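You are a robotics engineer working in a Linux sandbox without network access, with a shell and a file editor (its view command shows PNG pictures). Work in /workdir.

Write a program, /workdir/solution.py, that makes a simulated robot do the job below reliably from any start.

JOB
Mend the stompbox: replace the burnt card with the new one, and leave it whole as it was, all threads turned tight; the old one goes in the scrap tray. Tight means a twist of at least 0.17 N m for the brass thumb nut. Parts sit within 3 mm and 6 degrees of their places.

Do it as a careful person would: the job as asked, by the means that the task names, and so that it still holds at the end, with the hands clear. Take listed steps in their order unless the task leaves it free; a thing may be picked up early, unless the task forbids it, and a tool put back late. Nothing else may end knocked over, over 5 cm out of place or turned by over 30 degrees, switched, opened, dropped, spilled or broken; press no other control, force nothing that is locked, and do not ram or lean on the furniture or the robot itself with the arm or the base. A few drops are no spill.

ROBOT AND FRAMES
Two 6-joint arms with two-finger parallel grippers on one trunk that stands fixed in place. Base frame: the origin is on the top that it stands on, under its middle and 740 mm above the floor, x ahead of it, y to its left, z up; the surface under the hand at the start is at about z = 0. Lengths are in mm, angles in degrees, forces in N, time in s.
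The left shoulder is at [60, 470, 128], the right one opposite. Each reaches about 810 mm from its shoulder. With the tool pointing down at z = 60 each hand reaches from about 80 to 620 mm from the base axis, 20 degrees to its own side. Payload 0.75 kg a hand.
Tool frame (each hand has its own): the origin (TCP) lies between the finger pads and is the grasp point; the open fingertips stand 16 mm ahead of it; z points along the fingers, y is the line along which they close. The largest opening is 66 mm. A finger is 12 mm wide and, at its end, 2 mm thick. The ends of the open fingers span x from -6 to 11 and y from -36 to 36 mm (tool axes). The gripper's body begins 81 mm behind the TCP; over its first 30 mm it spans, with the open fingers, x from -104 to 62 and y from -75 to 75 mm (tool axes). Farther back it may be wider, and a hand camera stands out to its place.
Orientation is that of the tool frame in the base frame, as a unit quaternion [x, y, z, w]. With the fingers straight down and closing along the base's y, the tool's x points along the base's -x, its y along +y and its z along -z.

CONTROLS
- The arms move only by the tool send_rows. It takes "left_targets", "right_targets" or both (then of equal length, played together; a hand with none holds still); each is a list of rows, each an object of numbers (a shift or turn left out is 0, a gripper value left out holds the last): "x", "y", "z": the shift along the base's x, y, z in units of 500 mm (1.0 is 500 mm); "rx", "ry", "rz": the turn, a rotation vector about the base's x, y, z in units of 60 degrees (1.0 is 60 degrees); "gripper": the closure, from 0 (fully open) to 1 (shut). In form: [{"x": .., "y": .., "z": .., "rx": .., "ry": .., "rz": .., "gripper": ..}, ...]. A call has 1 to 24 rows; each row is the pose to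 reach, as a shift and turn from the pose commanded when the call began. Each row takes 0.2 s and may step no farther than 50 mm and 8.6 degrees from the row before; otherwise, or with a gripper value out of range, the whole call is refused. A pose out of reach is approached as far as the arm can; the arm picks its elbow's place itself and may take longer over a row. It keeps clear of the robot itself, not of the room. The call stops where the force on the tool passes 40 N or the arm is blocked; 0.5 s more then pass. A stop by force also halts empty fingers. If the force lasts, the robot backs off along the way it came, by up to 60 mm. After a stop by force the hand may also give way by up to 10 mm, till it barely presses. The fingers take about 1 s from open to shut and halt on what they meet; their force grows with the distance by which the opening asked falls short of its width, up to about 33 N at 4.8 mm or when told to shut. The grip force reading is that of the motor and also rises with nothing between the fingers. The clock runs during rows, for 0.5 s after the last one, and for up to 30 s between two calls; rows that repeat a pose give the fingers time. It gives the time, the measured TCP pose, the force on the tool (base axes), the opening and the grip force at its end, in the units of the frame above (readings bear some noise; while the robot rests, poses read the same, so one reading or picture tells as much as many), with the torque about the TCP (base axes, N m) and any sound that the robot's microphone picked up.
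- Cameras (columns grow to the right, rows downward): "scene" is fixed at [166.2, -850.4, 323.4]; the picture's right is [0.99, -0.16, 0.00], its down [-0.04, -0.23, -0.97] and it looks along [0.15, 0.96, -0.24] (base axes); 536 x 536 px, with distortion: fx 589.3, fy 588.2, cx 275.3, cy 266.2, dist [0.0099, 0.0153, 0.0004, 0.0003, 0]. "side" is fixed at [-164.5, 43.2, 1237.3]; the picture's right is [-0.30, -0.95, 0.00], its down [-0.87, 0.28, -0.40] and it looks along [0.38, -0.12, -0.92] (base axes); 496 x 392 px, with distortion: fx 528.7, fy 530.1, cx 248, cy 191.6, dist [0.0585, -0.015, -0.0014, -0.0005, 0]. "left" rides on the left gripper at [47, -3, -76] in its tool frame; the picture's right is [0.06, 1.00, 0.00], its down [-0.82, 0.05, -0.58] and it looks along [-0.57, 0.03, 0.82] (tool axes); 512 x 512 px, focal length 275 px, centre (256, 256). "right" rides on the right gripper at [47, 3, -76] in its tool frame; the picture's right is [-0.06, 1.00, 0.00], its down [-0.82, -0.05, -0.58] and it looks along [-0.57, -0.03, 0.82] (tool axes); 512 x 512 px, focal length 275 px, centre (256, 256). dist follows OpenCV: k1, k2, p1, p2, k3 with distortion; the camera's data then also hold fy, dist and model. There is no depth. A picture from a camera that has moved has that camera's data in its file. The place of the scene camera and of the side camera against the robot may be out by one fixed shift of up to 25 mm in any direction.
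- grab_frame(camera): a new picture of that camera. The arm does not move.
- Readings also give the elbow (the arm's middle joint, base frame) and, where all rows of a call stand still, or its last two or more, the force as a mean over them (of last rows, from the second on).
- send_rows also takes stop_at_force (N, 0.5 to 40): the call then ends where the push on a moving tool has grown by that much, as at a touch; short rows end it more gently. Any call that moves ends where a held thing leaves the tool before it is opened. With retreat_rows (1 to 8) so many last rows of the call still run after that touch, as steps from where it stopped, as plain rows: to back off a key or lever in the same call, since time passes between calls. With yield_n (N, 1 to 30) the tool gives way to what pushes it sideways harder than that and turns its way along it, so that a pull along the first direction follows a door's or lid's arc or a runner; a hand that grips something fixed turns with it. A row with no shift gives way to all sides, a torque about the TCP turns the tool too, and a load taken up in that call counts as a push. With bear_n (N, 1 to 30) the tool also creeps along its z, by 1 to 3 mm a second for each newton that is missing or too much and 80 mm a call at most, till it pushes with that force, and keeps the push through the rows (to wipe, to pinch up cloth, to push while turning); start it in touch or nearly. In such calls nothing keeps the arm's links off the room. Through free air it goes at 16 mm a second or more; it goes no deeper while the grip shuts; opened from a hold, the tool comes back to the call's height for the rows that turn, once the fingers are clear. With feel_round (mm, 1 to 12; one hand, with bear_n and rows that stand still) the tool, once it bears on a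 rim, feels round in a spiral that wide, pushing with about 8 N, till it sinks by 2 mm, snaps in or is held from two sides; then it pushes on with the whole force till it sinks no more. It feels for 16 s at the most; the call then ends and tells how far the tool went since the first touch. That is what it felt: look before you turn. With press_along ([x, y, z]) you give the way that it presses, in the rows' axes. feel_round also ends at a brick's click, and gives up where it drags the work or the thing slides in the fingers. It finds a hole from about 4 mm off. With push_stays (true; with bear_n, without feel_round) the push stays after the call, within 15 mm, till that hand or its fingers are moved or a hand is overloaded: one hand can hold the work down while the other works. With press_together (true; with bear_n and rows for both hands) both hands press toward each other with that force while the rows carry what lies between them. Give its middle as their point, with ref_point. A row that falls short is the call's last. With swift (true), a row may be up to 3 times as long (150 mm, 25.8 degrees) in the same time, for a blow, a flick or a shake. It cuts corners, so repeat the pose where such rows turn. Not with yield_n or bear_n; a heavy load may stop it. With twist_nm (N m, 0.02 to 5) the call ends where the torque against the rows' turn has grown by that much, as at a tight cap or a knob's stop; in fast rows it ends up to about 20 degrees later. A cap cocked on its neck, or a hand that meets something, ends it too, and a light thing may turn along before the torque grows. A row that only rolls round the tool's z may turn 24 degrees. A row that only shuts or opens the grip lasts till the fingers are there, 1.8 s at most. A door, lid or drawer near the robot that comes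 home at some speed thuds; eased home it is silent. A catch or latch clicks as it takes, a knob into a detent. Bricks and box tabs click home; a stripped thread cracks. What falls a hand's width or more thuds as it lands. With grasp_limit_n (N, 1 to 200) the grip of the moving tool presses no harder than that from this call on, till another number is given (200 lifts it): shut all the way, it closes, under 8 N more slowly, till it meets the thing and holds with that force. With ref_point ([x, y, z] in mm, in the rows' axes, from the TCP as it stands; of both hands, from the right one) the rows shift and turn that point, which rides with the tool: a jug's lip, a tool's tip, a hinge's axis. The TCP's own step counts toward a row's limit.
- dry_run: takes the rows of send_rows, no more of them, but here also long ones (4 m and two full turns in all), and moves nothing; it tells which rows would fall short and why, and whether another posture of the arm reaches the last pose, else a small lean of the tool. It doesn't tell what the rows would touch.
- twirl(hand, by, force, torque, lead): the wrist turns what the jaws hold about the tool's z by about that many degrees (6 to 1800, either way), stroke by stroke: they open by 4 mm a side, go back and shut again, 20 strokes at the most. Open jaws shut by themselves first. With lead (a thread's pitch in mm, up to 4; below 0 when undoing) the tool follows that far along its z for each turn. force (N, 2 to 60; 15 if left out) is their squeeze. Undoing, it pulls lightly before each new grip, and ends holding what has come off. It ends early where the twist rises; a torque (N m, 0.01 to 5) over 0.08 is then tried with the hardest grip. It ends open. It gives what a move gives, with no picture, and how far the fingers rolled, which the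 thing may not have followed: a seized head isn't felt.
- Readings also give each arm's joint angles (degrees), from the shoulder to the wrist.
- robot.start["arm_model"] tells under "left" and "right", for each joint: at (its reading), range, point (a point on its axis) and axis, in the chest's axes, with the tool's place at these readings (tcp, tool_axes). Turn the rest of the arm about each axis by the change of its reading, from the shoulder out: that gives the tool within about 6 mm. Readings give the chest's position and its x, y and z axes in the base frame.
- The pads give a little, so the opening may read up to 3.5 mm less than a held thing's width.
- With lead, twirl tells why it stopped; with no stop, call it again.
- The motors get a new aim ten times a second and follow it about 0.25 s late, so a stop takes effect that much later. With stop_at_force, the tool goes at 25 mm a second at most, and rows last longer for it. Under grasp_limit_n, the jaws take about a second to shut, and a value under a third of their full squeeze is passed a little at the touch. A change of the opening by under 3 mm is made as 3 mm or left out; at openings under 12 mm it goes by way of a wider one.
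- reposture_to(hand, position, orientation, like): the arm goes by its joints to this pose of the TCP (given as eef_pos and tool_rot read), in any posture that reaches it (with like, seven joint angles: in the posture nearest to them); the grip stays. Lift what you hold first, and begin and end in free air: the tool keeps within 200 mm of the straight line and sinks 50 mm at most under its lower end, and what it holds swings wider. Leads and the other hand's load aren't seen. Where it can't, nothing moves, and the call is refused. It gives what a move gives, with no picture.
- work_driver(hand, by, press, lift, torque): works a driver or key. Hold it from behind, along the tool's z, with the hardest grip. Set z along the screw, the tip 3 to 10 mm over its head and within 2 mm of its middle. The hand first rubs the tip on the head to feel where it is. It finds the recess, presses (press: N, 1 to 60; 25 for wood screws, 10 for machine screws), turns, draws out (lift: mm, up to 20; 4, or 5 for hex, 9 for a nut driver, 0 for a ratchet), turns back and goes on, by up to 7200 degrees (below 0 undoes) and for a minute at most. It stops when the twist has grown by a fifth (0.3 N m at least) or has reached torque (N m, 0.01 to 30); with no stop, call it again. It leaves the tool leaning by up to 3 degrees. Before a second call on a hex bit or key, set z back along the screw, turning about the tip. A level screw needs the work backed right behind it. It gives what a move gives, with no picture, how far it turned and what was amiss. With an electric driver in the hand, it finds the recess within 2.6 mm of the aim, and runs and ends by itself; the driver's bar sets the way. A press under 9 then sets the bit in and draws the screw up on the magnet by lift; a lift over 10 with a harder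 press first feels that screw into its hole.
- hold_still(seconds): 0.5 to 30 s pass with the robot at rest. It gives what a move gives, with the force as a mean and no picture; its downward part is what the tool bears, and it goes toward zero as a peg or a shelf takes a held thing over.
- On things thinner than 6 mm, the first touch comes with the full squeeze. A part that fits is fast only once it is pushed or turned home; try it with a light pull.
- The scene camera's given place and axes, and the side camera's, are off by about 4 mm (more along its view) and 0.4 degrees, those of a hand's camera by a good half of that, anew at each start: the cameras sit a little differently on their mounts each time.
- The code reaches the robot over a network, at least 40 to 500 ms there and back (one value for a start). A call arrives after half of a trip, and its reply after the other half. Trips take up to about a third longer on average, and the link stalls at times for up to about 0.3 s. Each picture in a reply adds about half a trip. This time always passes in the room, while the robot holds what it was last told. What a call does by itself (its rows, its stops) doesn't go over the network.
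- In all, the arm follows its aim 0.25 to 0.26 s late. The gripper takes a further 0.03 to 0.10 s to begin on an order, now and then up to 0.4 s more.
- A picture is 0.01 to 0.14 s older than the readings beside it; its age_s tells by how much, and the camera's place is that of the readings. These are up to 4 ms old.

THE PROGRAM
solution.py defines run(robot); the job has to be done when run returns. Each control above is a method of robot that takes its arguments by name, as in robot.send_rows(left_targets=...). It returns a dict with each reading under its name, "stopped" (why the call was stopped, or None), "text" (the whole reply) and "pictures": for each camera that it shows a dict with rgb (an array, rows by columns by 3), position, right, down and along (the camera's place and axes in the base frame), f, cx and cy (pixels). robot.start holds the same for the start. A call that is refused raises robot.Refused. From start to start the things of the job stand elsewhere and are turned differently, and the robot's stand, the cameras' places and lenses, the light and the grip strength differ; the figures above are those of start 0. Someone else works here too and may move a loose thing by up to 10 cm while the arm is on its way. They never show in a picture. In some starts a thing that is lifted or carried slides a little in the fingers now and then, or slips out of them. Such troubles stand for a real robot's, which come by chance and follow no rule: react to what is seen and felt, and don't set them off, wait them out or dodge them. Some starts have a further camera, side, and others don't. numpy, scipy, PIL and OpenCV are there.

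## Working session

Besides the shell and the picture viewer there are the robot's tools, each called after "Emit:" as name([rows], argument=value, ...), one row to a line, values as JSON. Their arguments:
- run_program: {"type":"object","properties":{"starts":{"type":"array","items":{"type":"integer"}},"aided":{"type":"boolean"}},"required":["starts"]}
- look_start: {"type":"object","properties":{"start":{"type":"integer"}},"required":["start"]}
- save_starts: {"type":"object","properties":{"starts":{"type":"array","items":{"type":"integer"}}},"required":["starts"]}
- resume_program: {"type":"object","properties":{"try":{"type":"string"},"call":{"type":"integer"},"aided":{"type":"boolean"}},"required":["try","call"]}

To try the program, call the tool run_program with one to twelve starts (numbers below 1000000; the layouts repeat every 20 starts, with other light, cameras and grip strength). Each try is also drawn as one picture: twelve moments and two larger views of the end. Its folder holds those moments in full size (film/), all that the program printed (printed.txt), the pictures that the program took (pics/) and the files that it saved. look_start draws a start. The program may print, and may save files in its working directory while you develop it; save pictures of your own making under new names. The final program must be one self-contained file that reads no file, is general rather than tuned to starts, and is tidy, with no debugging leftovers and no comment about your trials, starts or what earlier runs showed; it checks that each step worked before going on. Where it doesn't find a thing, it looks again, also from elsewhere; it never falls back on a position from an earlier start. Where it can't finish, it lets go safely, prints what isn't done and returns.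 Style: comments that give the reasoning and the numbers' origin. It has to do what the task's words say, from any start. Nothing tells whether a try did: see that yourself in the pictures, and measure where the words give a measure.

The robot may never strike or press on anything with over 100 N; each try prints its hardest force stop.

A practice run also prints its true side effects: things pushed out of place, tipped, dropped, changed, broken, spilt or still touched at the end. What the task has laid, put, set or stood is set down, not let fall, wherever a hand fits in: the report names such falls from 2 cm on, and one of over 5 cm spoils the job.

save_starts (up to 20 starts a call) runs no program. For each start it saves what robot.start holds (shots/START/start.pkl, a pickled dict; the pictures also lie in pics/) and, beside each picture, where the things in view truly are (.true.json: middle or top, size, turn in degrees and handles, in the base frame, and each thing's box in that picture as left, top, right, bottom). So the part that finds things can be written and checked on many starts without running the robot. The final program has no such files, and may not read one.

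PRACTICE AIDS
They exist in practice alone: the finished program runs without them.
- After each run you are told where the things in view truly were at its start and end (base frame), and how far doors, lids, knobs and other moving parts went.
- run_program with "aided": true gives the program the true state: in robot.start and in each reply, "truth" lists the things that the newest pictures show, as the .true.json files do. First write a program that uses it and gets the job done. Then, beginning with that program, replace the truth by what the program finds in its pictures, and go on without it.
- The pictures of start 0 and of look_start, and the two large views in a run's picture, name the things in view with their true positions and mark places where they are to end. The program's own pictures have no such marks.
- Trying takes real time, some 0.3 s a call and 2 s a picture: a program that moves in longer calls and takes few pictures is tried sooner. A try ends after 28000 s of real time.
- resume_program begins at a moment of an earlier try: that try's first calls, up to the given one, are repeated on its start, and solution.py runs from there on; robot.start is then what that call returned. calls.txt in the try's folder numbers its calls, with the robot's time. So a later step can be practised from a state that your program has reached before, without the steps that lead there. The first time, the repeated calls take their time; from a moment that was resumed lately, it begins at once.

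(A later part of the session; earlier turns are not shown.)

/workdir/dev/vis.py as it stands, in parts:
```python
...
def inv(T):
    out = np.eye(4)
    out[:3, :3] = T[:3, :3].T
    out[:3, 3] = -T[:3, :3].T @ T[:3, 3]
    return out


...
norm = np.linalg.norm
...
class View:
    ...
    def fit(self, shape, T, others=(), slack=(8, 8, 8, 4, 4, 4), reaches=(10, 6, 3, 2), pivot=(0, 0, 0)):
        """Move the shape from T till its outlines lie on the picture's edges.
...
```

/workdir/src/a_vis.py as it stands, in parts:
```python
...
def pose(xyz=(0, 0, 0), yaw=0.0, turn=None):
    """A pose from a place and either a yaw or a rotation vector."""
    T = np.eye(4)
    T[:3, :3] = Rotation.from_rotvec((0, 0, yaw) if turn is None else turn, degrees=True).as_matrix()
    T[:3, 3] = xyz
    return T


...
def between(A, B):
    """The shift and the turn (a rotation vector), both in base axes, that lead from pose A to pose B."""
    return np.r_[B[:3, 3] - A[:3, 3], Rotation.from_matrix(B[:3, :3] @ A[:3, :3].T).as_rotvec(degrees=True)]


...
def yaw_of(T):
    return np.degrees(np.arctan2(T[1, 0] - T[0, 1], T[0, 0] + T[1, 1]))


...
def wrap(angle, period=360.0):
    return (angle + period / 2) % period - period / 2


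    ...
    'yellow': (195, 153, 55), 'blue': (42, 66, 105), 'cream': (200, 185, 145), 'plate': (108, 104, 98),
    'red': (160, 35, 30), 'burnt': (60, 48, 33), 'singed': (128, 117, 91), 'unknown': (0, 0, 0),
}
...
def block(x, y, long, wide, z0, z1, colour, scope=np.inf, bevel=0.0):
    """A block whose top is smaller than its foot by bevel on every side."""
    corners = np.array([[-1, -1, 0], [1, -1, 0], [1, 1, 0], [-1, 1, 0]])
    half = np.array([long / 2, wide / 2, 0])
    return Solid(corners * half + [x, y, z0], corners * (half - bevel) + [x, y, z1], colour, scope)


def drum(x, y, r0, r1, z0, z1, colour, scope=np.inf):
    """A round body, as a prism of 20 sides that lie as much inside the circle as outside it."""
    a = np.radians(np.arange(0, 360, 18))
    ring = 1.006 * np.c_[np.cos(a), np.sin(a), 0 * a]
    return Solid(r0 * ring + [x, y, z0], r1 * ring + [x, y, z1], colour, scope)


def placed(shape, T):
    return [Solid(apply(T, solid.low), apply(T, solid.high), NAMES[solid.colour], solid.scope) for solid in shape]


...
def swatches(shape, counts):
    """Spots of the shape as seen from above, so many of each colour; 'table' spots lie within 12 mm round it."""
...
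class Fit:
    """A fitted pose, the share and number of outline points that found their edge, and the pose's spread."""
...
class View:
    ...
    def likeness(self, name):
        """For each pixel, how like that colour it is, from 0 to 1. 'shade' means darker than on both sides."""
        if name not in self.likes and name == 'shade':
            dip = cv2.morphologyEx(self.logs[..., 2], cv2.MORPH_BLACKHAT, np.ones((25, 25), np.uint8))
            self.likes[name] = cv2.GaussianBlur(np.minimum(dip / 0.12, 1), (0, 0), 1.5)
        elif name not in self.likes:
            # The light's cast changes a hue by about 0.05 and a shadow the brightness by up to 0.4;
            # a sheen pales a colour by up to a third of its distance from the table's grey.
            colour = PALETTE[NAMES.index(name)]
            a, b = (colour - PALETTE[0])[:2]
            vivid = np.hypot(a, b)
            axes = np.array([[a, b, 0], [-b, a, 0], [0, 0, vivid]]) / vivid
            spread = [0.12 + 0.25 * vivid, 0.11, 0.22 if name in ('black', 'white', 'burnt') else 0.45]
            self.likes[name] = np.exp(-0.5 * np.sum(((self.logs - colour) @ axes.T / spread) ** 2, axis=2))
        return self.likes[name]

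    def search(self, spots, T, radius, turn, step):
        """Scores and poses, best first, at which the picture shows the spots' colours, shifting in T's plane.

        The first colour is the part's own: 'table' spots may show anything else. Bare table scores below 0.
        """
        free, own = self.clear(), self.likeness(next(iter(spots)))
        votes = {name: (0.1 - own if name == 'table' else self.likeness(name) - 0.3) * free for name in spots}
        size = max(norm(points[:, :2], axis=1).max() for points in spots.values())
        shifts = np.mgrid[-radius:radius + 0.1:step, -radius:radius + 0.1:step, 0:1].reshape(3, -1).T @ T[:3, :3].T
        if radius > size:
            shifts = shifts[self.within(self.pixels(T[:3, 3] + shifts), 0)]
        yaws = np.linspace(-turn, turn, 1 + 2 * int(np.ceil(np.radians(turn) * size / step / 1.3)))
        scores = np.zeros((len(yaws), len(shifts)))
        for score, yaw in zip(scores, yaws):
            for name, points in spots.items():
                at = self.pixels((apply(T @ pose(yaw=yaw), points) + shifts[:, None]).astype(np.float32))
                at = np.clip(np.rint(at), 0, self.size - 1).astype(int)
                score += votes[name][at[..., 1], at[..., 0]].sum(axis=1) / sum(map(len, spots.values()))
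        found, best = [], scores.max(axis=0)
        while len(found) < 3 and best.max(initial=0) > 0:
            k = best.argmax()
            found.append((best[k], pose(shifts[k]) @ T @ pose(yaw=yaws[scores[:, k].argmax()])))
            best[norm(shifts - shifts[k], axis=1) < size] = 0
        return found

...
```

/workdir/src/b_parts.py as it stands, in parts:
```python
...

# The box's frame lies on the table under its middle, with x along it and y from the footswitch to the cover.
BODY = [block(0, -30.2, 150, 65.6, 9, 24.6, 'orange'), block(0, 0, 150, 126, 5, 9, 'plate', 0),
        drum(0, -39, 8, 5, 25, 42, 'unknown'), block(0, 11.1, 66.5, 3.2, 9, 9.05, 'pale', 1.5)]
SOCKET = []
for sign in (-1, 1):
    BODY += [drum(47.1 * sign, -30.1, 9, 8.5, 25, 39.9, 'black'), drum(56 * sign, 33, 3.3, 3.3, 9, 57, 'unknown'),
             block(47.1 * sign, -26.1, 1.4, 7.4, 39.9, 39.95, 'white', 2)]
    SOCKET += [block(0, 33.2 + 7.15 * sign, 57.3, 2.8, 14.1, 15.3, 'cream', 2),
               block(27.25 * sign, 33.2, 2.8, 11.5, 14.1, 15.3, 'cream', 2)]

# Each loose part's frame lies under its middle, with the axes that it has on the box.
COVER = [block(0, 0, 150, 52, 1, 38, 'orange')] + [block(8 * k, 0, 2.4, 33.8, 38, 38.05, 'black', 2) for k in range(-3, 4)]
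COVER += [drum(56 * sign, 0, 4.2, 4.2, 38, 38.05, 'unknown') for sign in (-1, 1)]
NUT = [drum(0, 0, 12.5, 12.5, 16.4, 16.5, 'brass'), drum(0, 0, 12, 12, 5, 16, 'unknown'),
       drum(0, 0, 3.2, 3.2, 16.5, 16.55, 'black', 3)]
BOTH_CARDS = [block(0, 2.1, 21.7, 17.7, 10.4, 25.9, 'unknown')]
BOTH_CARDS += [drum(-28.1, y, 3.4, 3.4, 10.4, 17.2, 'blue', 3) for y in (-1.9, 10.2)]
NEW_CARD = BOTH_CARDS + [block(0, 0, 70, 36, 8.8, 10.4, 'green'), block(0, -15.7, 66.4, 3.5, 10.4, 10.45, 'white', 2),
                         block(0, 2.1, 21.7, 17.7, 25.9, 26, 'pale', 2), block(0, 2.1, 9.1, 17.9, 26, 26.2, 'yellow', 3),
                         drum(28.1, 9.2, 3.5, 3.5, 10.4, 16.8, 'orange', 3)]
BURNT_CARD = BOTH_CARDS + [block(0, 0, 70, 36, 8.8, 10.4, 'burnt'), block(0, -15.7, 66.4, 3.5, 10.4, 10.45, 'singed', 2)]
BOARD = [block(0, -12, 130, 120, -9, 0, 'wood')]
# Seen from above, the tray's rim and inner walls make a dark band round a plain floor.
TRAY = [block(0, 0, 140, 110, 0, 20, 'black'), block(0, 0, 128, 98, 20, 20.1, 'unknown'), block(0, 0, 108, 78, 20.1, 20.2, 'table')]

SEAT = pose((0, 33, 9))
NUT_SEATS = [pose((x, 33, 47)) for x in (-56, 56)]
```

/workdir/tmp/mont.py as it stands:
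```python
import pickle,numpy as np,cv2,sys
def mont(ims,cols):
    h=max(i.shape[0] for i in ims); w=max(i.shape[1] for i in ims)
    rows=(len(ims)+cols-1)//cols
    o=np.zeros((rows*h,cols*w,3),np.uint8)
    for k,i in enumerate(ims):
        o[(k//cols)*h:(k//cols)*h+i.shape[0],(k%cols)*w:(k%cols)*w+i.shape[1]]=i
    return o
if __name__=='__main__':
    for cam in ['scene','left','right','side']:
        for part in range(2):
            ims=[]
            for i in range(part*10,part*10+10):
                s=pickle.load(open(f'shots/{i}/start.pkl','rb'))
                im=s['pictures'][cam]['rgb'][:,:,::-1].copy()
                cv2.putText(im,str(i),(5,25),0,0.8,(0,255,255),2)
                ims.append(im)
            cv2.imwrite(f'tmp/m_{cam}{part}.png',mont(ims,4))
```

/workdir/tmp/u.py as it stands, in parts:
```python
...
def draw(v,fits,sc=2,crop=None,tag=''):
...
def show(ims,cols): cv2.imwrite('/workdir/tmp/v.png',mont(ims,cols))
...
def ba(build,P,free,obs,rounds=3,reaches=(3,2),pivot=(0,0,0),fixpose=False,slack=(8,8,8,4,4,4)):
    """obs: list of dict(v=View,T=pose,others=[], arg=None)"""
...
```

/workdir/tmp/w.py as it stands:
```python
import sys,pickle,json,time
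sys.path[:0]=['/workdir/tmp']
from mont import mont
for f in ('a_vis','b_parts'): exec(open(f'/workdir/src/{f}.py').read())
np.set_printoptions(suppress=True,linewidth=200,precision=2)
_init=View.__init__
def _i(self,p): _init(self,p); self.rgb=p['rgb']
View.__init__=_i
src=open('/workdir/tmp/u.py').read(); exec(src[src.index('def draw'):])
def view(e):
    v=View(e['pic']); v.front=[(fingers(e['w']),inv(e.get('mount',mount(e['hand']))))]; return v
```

View /workdir/tmp/v.png

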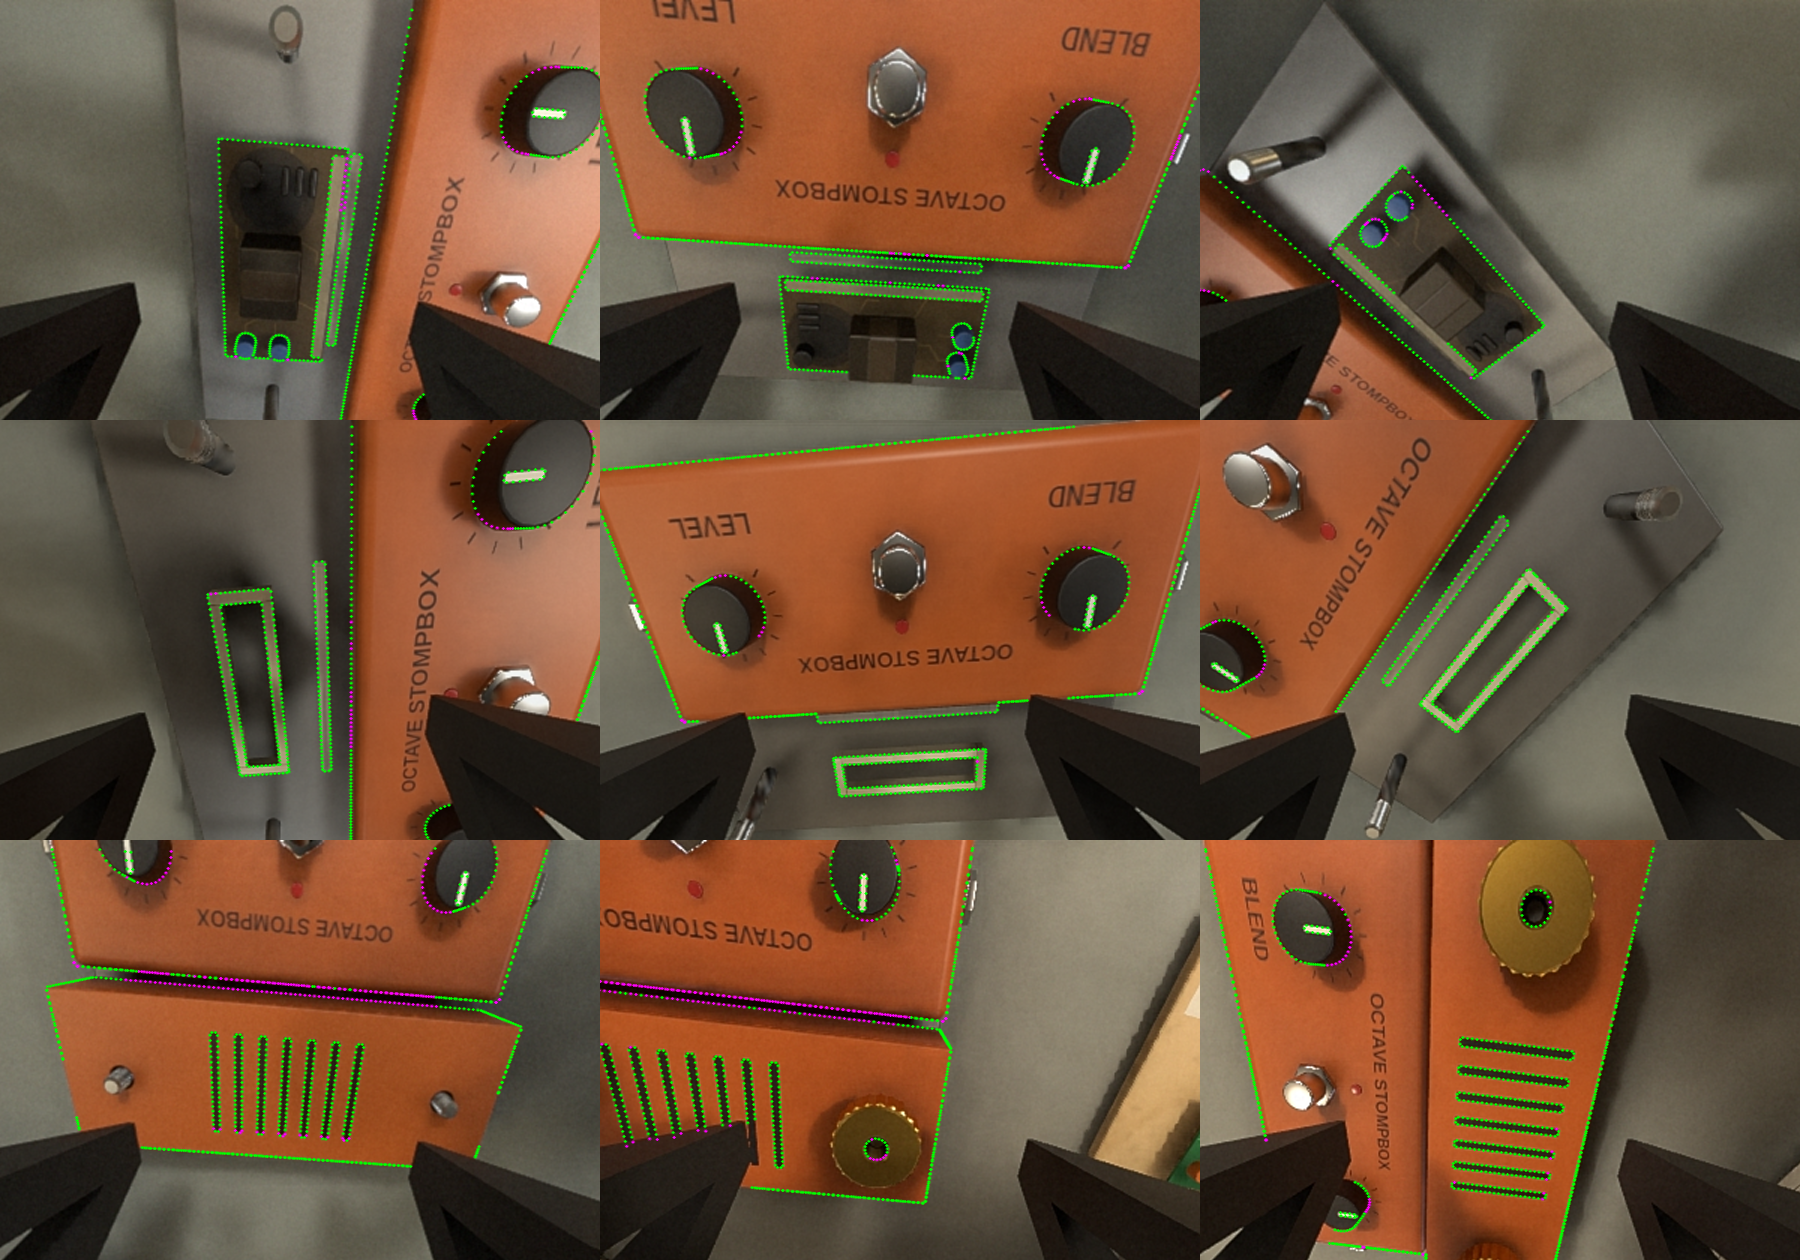

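```bash
cd /workdir; python - <<'E'
s=open('src/b_parts.py').read()
a=s.index("# The box's frame lies")
s=s[:a]+'''# The box's frame lies on the table under its middle, with x along it and y from the footswitch to the cover.
BODY = [block(0, -30.07, 149.8, 65.6, 12, 24.4, 'orange'), block(0, -30.07, 149.8, 65.6, 24.4, 27.4, 'orange', bevel=3),
        block(0, 0, 150, 126, 5, 9, 'plate', 0), block(0, 11.05, 66.3, 3.2, 9, 9.05, 'pale', 1.5),
        drum(0, -39, 8, 5, 27, 42, 'unknown')]
SOCKET = []
for sign in (-1, 1):
    BODY += [drum(47.05 * sign, -30.05, 9, 8.4, 27.4, 40, 'black'), drum(56 * sign, 33, 3.3, 3.3, 9, 57, 'unknown'),
             block(47.05 * sign, -26.05, 1.5, 7.3, 40, 40.05, 'white', 2)]
    SOCKET += [block(0, 33 + 7.1 * sign, 57, 2.7, 14.8, 16, 'cream', 2), block(27.1 * sign, 33, 2.7, 11.5, 14.8, 16, 'cream', 2)]
# The gap between body and cover is too dark to show an edge.
GAP = [block(0, 5, 150, 8, 9, 11.5, 'unknown')]

# Each loose part's frame lies under its middle, with the axes that it has on the box.
COVER = [block(0, 0, 150, 51.8, 1, 37.8, 'orange')] + [drum(x, 0, 4.2, 4.2, 37.8, 38, 'unknown') for x in (-56, 56)]
COVER += [block(x, 0, 2.4, 33.8, 37.8, 38, 'black', 2) for x in range(-24, 25, 8)]
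NUT = [drum(0, 0, 12.3, 12.3, 16.4, 16.5, 'brass'), drum(0, 0, 12, 12, 5, 16, 'unknown'),
       drum(0, 0, 3.25, 3.25, 16.5, 16.55, 'black', 3)]
BOTH_CARDS = [block(0, 2.1, 21.7, 17.7, 9.7, 25.2, 'unknown')]
BOTH_CARDS += [drum(-28.1, y, 3.4, 3.4, 9.7, 16.5, 'blue', 3) for y in (-1.9, 10.2)]
NEW_CARD = BOTH_CARDS + [block(0, 0, 70, 36, 8.1, 9.7, 'green'), block(0, -15.7, 66.4, 3.5, 9.7, 9.75, 'white', 2),
                         block(0, 2.1, 21.7, 17.7, 25.2, 25.3, 'pale', 2), block(0, 2.1, 9.1, 17.9, 25.3, 25.5, 'yellow', 3),
                         drum(28.1, 9.2, 3.5, 3.5, 9.7, 16.1, 'orange', 3)]
BURNT_CARD = BOTH_CARDS + [block(0, 0, 70, 36, 8.1, 9.7, 'burnt'), block(0, -15.7, 66.4, 3.5, 9.7, 9.75, 'singed', 2)]
BOARD = [block(0, -12, 129.8, 119.8, -9.7, -0.7, 'wood')]
# Seen from above, the tray's rim and inner walls make a dark band round a plain floor.
TRAY = [block(0, 0, 140, 110, 0, 20, 'black'), block(0, 0, 128, 98, 20, 20.1, 'unknown'), block(0, 0, 108, 78, 20.1, 20.2, 'table')]

SEAT = pose((0, 33, 9))
NUT_SEATS = [pose((x, 33, 47)) for x in (-56, 56)]
'''
open('src/b_parts.py','w').write(s)
E
cd tmp; cat > t23.py <<'E'
from w import *
log=pickle.load(open('/workdir/runs/020_start9/log.pkl','rb'))
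shape=BODY+GAP+placed(COVER,SEAT); sp=swatches(shape,dict(orange=80,black=25,table=50))
ims=[]
for e in [log[i] for i in (22,23,24)]:
    v=view(e)
    c=v.search(sp,e['T'],30,8,3)
    for sc,T in c:
        F=v.fit(shape,T,(8,8,8,4,4,4),(14,10,6,3,2),(0,20,25))
        print('%.2f %.2f'%(sc,F.share),F.count,between(np.eye(4),inv(e['T'])@T))
    F0=v.fit(shape,e['T'],(8,8,8,4,4,4),(6,3,2),(0,20,25)); print('direct',F0.share,F0.count)
    ims+=[draw(v,[F],1),cv2.cvtColor((v.likeness('orange')*255).astype(np.uint8),8),cv2.cvtColor((v.likeness('black')*255).astype(np.uint8),8)]
    print(v.rgb[60,250],v.rgb[100,400],v.rgb[280,250])
show(ims,3)
E
python t23.py
```

```text
0.13 0.97 646 [ 0.  6.  0.  0. -0.  6.]
direct 0.9626307922272048 644
[88 37 13] [184 103  62] [92 90 74]
0.12 0.97 660 [ 0.  0.  0.  0. -0.  2.]
direct 0.9663250366032211 660
[156  80  40] [175 123  99] [132  74  50]
0.10 0.06 46 [-9. 30.  0.  0. -0.  8.]
direct 0.9220430107526881 686
[157  80  40] [46 18  5] [160  86  53]
```

View /workdir/tmp/v.png

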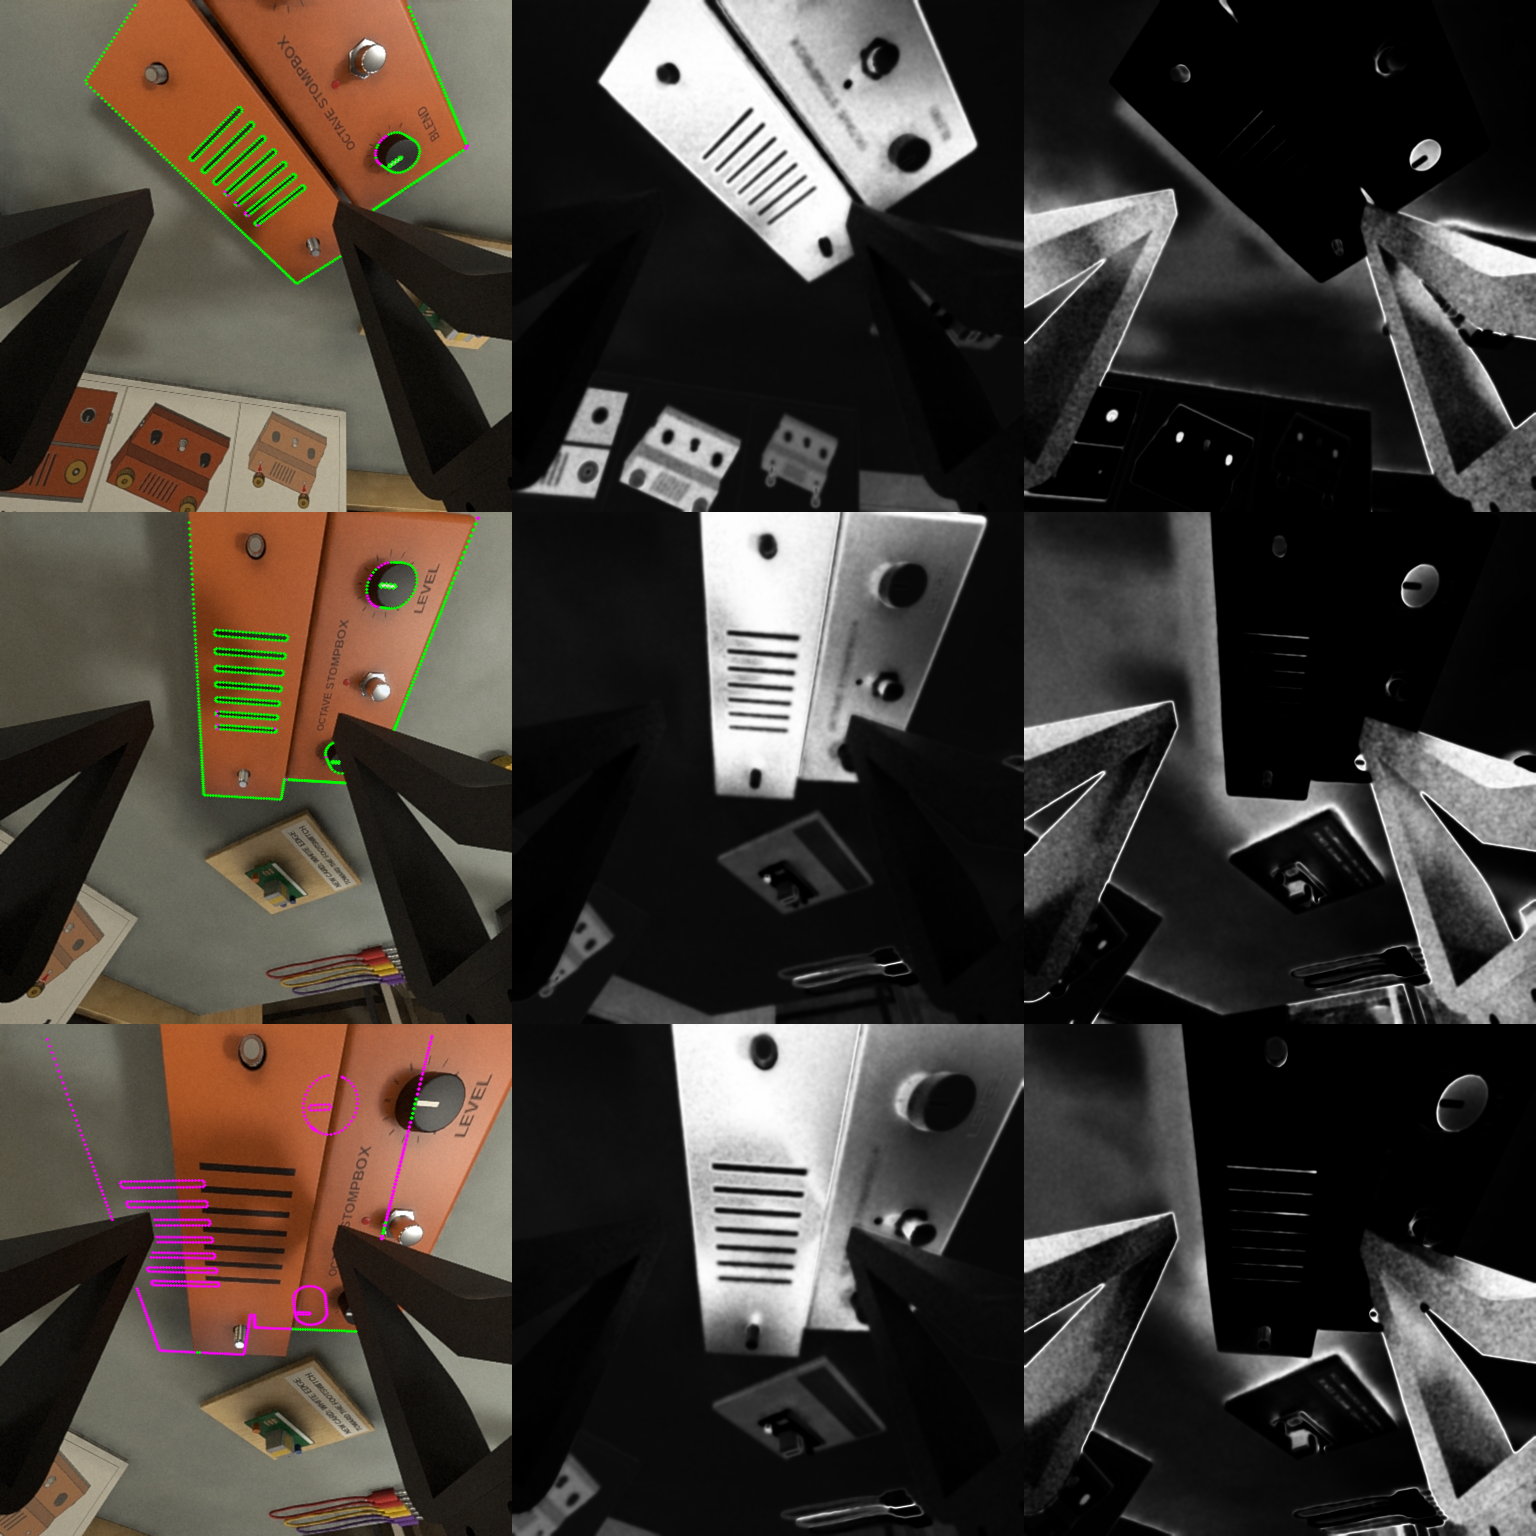

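```bash
cd /workdir; python - <<'E'
s=open('src/a_vis.py').read()
s=s.replace("""            spread = [0.12 + 0.25 * vivid, 0.11, 0.22 if name in ('black', 'white', 'burnt') else 0.45]
            self.likes[name] = np.exp(-0.5 * np.sum(((self.logs - colour) @ axes.T / spread) ** 2, axis=2))
""","""            spread = [0.12 + 0.25 * vivid, 0.11, 0.22 if name in ('white', 'burnt') else 0.45]
            apart = norm((self.logs - colour) @ axes.T / spread, axis=2)
            self.likes[name] = np.clip(2 - apart, 0, 1)
""")
s=s.replace("""        The first colour is the part's own: 'table' spots may show anything else. Bare table scores below 0.
""","""        The first colour is the part's own: 'table' and 'black' spots may show any other. Bare table scores below 0.
""")
s=s.replace("""        votes = {name: (0.1 - own if name == 'table' else self.likeness(name) - 0.3) * free for name in spots}
""","""        votes = {name: (0.15 - own if name in ('table', 'black') else self.likeness(name) - 0.45) * free for name in spots}
""")
open('src/a_vis.py','w').write(s)
E
cd tmp; cat > t24.py <<'E'
from w import *
WHOLE=BODY+GAP+placed(COVER,SEAT)+placed(NUT,NUT_SEATS[0])+placed(NUT,NUT_SEATS[1])
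ts=swatches(TRAY,dict(black=50,table=50)); ts={'shade':ts['black'],'table':ts['table']}
K={'stompbox':(WHOLE,swatches(WHOLE,dict(orange=60,brass=12,black=8,table=40)),10,0),'new card':(NEW_CARD+BOARD,swatches(NEW_CARD+BOARD,dict(green=30,wood=40,white=6,yellow=6,table=20)),8,9),'scrap tray':(None,ts,5,0)}
for k in range(20):
  s=pickle.load(open(f'../shots/{k}/start.pkl','rb'))
  for h in ('left','right'):
    v=view(dict(pic=s['pictures'][h],w=66,hand=h))
    j=json.load(open(f'../shots/{k}/pics/000_{h}.true.json'))['things']
    out=f'{k:2d} {h[0]} '
    for name,(shape,sp,step,z) in K.items():
        t=[t for t in j if t['name']==name and 'centre' in t]
        t0=time.time()
        c=v.search(sp,inv(v.read)@pose((300,s[h+'_eef_pos'][1],z)),200,90 if shape is None else 180,step)
        out+=f'| {name[:5]} {time.time()-t0:.1f}s '
        for sc,T in c[:2]:
            T=v.search(sp,T,step,8,step/3)
            if not T: continue
            sc,T=T[0]
            F=v.fit(shape,T,(8,8,8,4,4,4),(10,6,3,2),(0,0,20)) if shape else Fit(T)
            W=v.read@F.T
            e='%d/%d'%(norm(W[:2,3]-t[0]['centre'][:2]),wrap(yaw_of(W)-t[0]['yaw'],360 if shape else 180)) if t else 'none'
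            out+='(%.2f %.2f %d %s)'%(sc,F.share,F.count,e)
    print(out)
E
python t24.py
```

```text
 0 l | stomp 0.4s (0.11 0.03 6 39/135)(0.02 0.00 0 268/159)| new c 0.6s (0.26 0.91 284 7/3)(0.10 0.21 20 158/122)| scrap 0.9s (0.08 0.00 0 205/-57)(0.06 0.00 0 159/-85)
 0 r | stomp 0.4s (0.13 0.42 37 22/93)(0.02 0.00 0 246/117)| new c 0.6s (0.05 0.04 4 582/30)(0.04 0.02 2 315/132)| scrap 0.9s (0.15 0.00 0 16/-2)(0.05 0.00 0 133/-86)
 1 l | stomp 0.3s (0.17 0.16 47 16/179)(0.09 0.05 4 79/-25)| new c 0.5s (0.26 0.96 267 6/-1)(0.09 0.00 0 152/121)| scrap 0.8s (0.08 0.00 0 563/-16)(0.06 0.00 0 236/-17)
 1 r | stomp 0.3s (0.15 0.90 121 18/0)(0.03 0.00 0 369/-74)| new c 0.6s (0.07 0.00 0 558/-111)(0.02 0.05 3 255/-71)| scrap 0.9s (0.12 0.00 0 20/1)(0.04 0.00 0 214/-28)
 2 l | stomp 0.4s (0.03 0.01 1 55/-148)(0.03 0.00 0 440/167)| new c 0.7s (0.24 0.90 251 10/2)(0.06 0.00 0 226/-22)| scrap 0.9s (0.05 0.00 0 329/23)(0.03 0.00 0 288/-25)
 2 r | stomp 0.4s (0.02 0.03 2 446/66)(0.02 0.17 8 286/-97)| new c 0.6s (0.04 0.05 3 299/80)(0.02 0.00 0 587/116)| scrap 1.0s (0.15 0.00 0 11/2)(0.07 0.00 0 132/-86)
 3 l | stomp 0.4s (0.26 0.64 268 6/-1)(0.07 0.10 10 210/113)| new c 0.6s (0.29 1.00 215 13/-2)(0.13 0.03 3 294/-128)| scrap 1.1s (0.06 0.00 0 247/-19)(0.05 0.00 0 309/-52)
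 3 r | stomp 0.4s (0.17 0.50 101 7/177)(0.19 0.11 44 261/159)| new c 0.5s (0.08 0.01 2 508/1)(0.05 0.04 5 288/-4)| scrap 0.8s (0.10 0.00 0 21/87)(0.07 0.00 0 400/62)
 4 l | stomp 0.3s (0.03 0.00 0 336/-125)(0.03 0.01 1 514/125)| new c 0.5s (0.29 0.97 257 4/3)(0.08 0.06 6 210/-156)| scrap 0.8s (0.06 0.00 0 373/82)(0.03 0.00 0 304/-14)
 4 r | stomp 0.3s (0.09 0.02 7 401/149)(0.05 0.06 6 331/63)| new c 0.5s (0.05 0.09 5 522/-151)(0.02 0.03 1 252/27)| scrap 0.9s (0.16 0.00 0 4/-5)(0.04 0.00 0 117/84)
 5 l | stomp 0.3s (0.03 0.00 0 389/-140)(0.02 0.00 0 290/-94)| new c 0.5s (0.21 0.89 276 12/-1)(0.05 0.07 8 90/1)| scrap 0.8s (0.04 0.00 0 349/87)(0.03 0.00 0 445/86)
 5 r | stomp 0.4s (0.09 0.55 51 19/-177)(0.02 0.00 0 264/-138)| new c 0.6s (0.02 0.05 3 599/106)(0.01 0.00 0 260/-68)| scrap 0.9s (0.12 0.00 0 24/0)(0.07 0.00 0 117/-7)
 6 l | stomp 0.3s (0.24 0.81 332 7/0)(0.05 0.05 10 100/95)| new c 0.5s (0.27 0.97 264 5/0)(0.10 0.00 0 151/100)| scrap 0.9s (0.06 0.00 0 193/57)(0.05 0.00 0 178/10)
 6 r | stomp 0.4s (0.19 0.18 68 5/-176)(0.04 0.22 85 166/158)| new c 0.6s (0.15 0.00 0 560/3)(0.10 0.10 6 289/91)| scrap 0.9s (0.13 0.00 0 27/2)(0.08 0.00 0 301/-28)
 7 l | stomp 0.4s (0.06 0.02 2 303/164)(0.02 0.01 1 505/122)| new c 0.6s (0.30 0.98 221 14/-2)(0.12 0.18 14 252/-124)| scrap 0.9s (0.03 0.00 0 380/-29)(0.03 0.00 0 372/22)
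 7 r | stomp 0.3s (0.17 0.22 84 362/151)(0.12 0.12 17 300/28)| new c 0.5s (0.07 0.03 4 499/9)(0.06 0.05 7 257/23)| scrap 0.8s (0.10 0.00 0 49/89)(0.04 0.00 0 411/54)
 8 l | stomp 0.4s (0.21 0.62 209 6/0)(0.07 0.13 8 176/-143)| new c 0.6s (0.27 0.98 226 5/0)(0.07 0.08 5 295/-94)| scrap 1.0s (0.05 0.00 0 268/52)(0.05 0.00 0 323/62)
 8 r | stomp 0.4s (0.20 0.86 178 4/1)(0.05 0.03 2 143/149)| new c 0.7s (0.07 0.00 0 534/41)(0.07 0.09 7 268/145)| scrap 1.1s (0.10 0.00 0 13/0)(0.04 0.00 0 301/70)
 9 l | stomp 0.4s (0.10 0.04 9 20/-138)(0.02 0.00 0 369/-163)| new c 0.6s (0.19 0.06 17 27/-154)(0.08 0.06 9 75/2)| scrap 0.9s (0.05 0.00 0 168/-30)(0.03 0.00 0 544/1)
 9 r | stomp 0.4s (0.11 0.03 5 21/-146)(0.02 0.00 0 429/96)| new c 0.6s (0.08 0.00 0 492/-163)(0.07 0.00 0 236/83)| scrap 0.9s (0.12 0.00 0 9/-1)(0.08 0.00 0 281/-84)
10 l | stomp 0.3s (0.08 0.06 12 270/169)(0.03 0.00 0 418/169)| new c 0.6s (0.25 0.97 216 20/1)(0.04 0.03 3 191/132)| scrap 1.0s (0.06 0.00 0 309/-27)(0.04 0.00 0 415/62)
10 r | stomp 0.4s (0.07 0.06 26 288/-172)(0.07 0.05 7 31/-169)| new c 0.6s (0.09 0.07 6 286/124)(0.09 0.00 0 528/35)| scrap 1.0s (0.14 0.00 0 9/-7)(0.05 0.00 0 113/84)
11 l | stomp 0.4s (0.23 0.55 215 10/-1)(0.07 0.09 12 93/-42)| new c 0.6s (0.28 0.95 272 7/-1)(0.05 0.05 5 258/-124)| scrap 0.9s (0.08 0.00 0 195/28)(0.05 0.00 0 335/-20)
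11 r | stomp 0.4s (0.19 0.87 253 2/0)(0.05 0.00 0 163/75)| new c 0.6s (0.06 0.00 0 547/40)(0.06 0.12 10 266/168)| scrap 1.0s (0.18 0.00 0 2/0)(0.07 0.00 0 262/-59)
12 l | stomp 0.4s (0.20 0.72 177 21/0)(0.04 0.16 5 137/172)| new c 0.5s (0.24 1.00 223 22/0)(0.04 0.05 3 254/-163)| scrap 0.9s (0.09 0.00 0 230/-71)(0.02 0.00 0 279/-79)
12 r | stomp 0.4s (0.21 0.87 159 17/2)(0.06 0.12 50 211/-177)| new c 0.6s (0.08 0.09 7 205/141)(0.06 0.00 0 487/46)| scrap 1.0s (0.17 0.00 0 18/2)(0.11 0.00 0 244/13)
13 l | stomp 0.4s (0.23 0.78 272 11/3)(0.03 0.00 0 318/133)| new c 0.6s (0.21 0.46 146 19/-175)(0.11 0.00 0 114/1)| scrap 0.9s (0.06 0.00 0 302/-63)(0.03 0.00 0 220/48)
13 r | stomp 0.4s (0.22 0.88 201 18/-1)(0.12 0.08 29 256/148)| new c 0.6s (0.11 0.02 1 246/112)(0.10 0.10 8 565/-129)| scrap 1.3s (0.11 0.00 0 26/-1)(0.07 0.00 0 283/-10)
14 l | stomp 0.4s (0.14 0.29 52 36/178)(0.03 0.00 0 391/-128)| new c 0.6s (0.30 0.93 293 30/-3)(0.08 0.15 20 131/-3)| scrap 1.0s (0.05 0.00 0 205/30)(0.03 0.00 0 253/-56)
14 r | stomp 0.4s (0.10 0.14 15 22/142)(0.04 0.05 9 268/168)| new c 0.6s (0.05 0.11 8 290/-80)(0.04 0.03 3 558/19)| scrap 0.9s (0.09 0.00 0 16/1)(0.05 0.00 0 276/39)
15 l | stomp 0.4s (0.27 0.51 153 19/-1)(0.08 0.06 8 173/-166)| new c 0.6s (0.29 0.98 221 20/-2)(0.06 0.03 3 255/170)| scrap 0.9s (0.06 0.00 0 249/61)(0.05 0.00 0 202/59)
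15 r | stomp 0.3s (0.25 0.52 222 7/2)(0.05 0.01 5 233/-157)| new c 0.5s (0.09 0.00 0 494/-108)(0.07 0.03 2 273/111)| scrap 0.8s (0.14 0.00 0 17/-4)(0.05 0.00 0 285/66)
16 l | stomp 0.4s (0.06 0.04 3 39/175)(0.02 0.00 0 265/25)| new c 0.6s (0.28 0.96 288 5/-1)(0.08 0.02 1 263/-153)| scrap 1.0s (0.04 0.00 0 273/13)(0.03 0.00 0 592/-8)
16 r | stomp 0.4s (0.02 0.06 6 318/78)(0.02 0.01 2 67/132)| new c 0.6s (0.02 0.00 0 529/-116)(0.02 0.04 2 260/-126)| scrap 0.9s (0.16 0.00 0 23/-2)(0.05 0.00 0 146/-4)
17 l | stomp 0.3s (0.06 0.08 20 330/107)(0.03 0.00 0 500/108)| new c 0.5s (0.18 0.39 54 20/-179)(0.10 0.03 2 264/-138)| scrap 0.7s (0.04 0.00 0 291/-16)(0.05 0.00 0 431/-6)
17 r | stomp 0.4s (0.13 0.09 38 349/171)(0.11 0.01 1 322/49)| new c 0.6s (0.11 0.11 11 535/-107)(0.07 0.03 4 283/122)| scrap 0.9s (0.11 0.00 0 3/0)(0.06 0.00 0 128/-80)
18 l | stomp 0.4s (0.11 0.04 5 26/-133)(0.05 0.13 25 286/-150)| new c 0.6s (0.29 0.93 262 5/2)(0.07 0.14 16 106/-177)| scrap 0.9s (0.04 0.00 0 167/1)(0.03 0.00 0 321/78)
18 r | stomp 0.4s (0.14 0.03 8 39/-146)(0.06 0.01 4 306/-155)| new c 0.6s (0.09 0.00 0 506/-128)(0.08 0.00 0 258/-3)| scrap 0.9s (0.14 0.00 0 25/-6)(0.07 0.00 0 282/-49)
19 l | stomp 0.3s (0.18 0.45 97 13/-177)(0.08 0.11 27 230/171)| new c 0.5s (0.22 0.43 136 9/-177)(0.09 0.03 4 120/17)| scrap 0.8s (0.08 0.00 0 148/-10)(0.06 0.00 0 284/-24)
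19 r | stomp 0.3s (0.08 0.05 12 242/127)(0.07 0.02 2 20/140)| new c 0.5s (0.04 0.03 4 339/33)(0.03 0.06 6 613/49)| scrap 0.8s (0.16 0.00 0 9/-3)(0.06 0.00 0 131/-3)
```

```bash
cd /workdir; sed -i "s/'red': (160, 35, 30), /'shade': (75, 70, 62), /" src/a_vis.py; cd tmp; cat > t25.py <<'E'
from w import *
def build(P):
    L,Wd,t=P['L'],P['W'],P['t']
    return [block(0,g*(Wd-t)/2,L,t,P['z0'],25,'shade') for g in (-1,1)]+[block(g*(L-t)/2,0,t,Wd,P['z0'],25,'shade') for g in (-1,1)]
P=dict(L=140,W=110,t=4,z0=4)
sp=swatches(build(dict(P,t=6)),dict(shade=60,table=40))
obs=[]
for k in range(20):
    s=pickle.load(open(f'../shots/{k}/start.pkl','rb')); h='right'
    v=view(dict(pic=s['pictures'][h],w=66,hand=h))
    t=[t for t in json.load(open(f'../shots/{k}/pics/000_{h}.true.json'))['things'] if t['name']=='scrap tray' and 'centre' in t][0]
    out=f'{k:2d} '
    for i,(sc,T) in enumerate(v.search(sp,inv(v.read)@pose((300,s[h+'_eef_pos'][1],0)),200,90,5)):
        F=v.fit(build(P),T,(8,8,8,4,4,4),(8,5,3,2),(0,0,20)); W=v.read@F.T
        out+='(%.2f %.2f %d %d/%d z%d)'%(sc,F.share,F.count,norm(W[:2,3]-t['centre'][:2]),wrap(yaw_of(W)-t['yaw'],180),W[2,3])
        if i==0 and k not in(3,7): obs.append(dict(v=v,T=F.T))
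    print(out)
P=ba(build,P,['t','z0','W'],obs,4,pivot=(0,0,20))
print([round(o['F'].share,2) for o in obs])
show([draw(o['v'],[o['F']],1.5,(120,0,420,200)) for o in obs[:12]],4)
E
python t25.py
```

```text
 0 (0.19 0.58 162 17/0 z-12)(0.08 0.20 55 127/-1 z1)(0.07 0.17 35 137/-87 z2)
 1 (0.15 0.42 94 20/0 z-2)(0.06 0.22 52 147/-89 z3)(0.03 0.09 12 242/-67 z0)
 2 (0.20 0.42 142 6/3 z1)(0.08 0.15 40 136/82 z0)(0.05 0.09 10 260/35 z0)
 3 (0.12 0.57 75 25/89 z2)(0.07 0.10 16 348/-24 z2)(0.05 0.09 16 234/30 z0)
 4 (0.19 0.33 93 4/-3 z0)(0.04 0.06 16 113/71 z1)(0.04 0.46 62 126/85 z1)
 5 (0.17 0.47 100 20/0 z0)(0.08 0.14 30 120/-4 z3)(0.04 0.05 5 298/3 z0)
 6 (0.17 0.61 142 16/2 z-4)(0.08 0.55 58 294/-29 z2)(0.07 0.06 15 147/-31 z1)
 7 (0.13 0.50 59 26/0 z0)(0.04 0.28 24 407/56 z3)(0.03 0.28 37 257/-35 z6)
 8 (0.17 0.62 136 7/1 z5)(0.08 0.05 11 173/33 z0)(0.06 0.32 37 305/62 z4)
 9 (0.16 0.41 108 14/0 z4)(0.06 0.03 4 279/-86 z0)(0.04 0.14 20 257/-32 z0)
10 (0.15 0.59 127 10/-5 z0)(0.05 0.16 21 289/35 z2)(0.05 0.11 31 110/77 z0)
11 (0.22 0.61 165 6/0 z-7)(0.09 0.12 19 234/-34 z3)(0.05 0.34 46 133/-60 z-1)
12 (0.17 0.37 110 15/2 z-2)(0.11 0.25 63 208/12 z4)(0.07 0.06 17 137/44 z1)
13 (0.15 0.44 103 24/-2 z-3)(0.09 0.41 91 221/17 z-2)(0.09 0.22 30 265/57 z2)
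14 (0.14 0.61 156 11/2 z-4)(0.08 0.08 21 124/75 z0)(0.07 0.15 31 124/19 z0)
15 (0.17 0.41 136 12/2 z1)(0.07 0.18 36 130/-87 z-2)(0.06 0.05 9 281/56 z0)
16 (0.23 0.54 160 20/1 z5)(0.04 0.20 55 141/83 z6)(0.04 0.33 43 105/-88 z2)
17 (0.17 0.26 80 9/3 z-2)(0.07 0.29 70 119/89 z-1)(0.06 0.09 25 217/-46 z0)
18 (0.18 0.41 117 21/0 z-4)(0.10 0.15 21 286/-23 z4)(0.04 0.25 24 131/-2 z0)
19 (0.19 0.52 101 6/0 z-4)(0.05 0.15 17 141/-10 z0)(0.03 0.08 19 144/82 z7)
rms 0.330 share 0.54 t=3.38(0.13) z0=5.40(0.53) W=109.39(0.17)
[np.float64(0.69), np.float64(0.51), np.float64(0.57), np.float64(0.43), np.float64(0.5), np.float64(0.6), np.float64(0.64), np.float64(0.43), np.float64(0.6), np.float64(0.62), np.float64(0.45), np.float64(0.48), np.float64(0.61), np.float64(0.44), np.float64(0.61), np.float64(0.36), np.float64(0.48), np.float64(0.66)]
```

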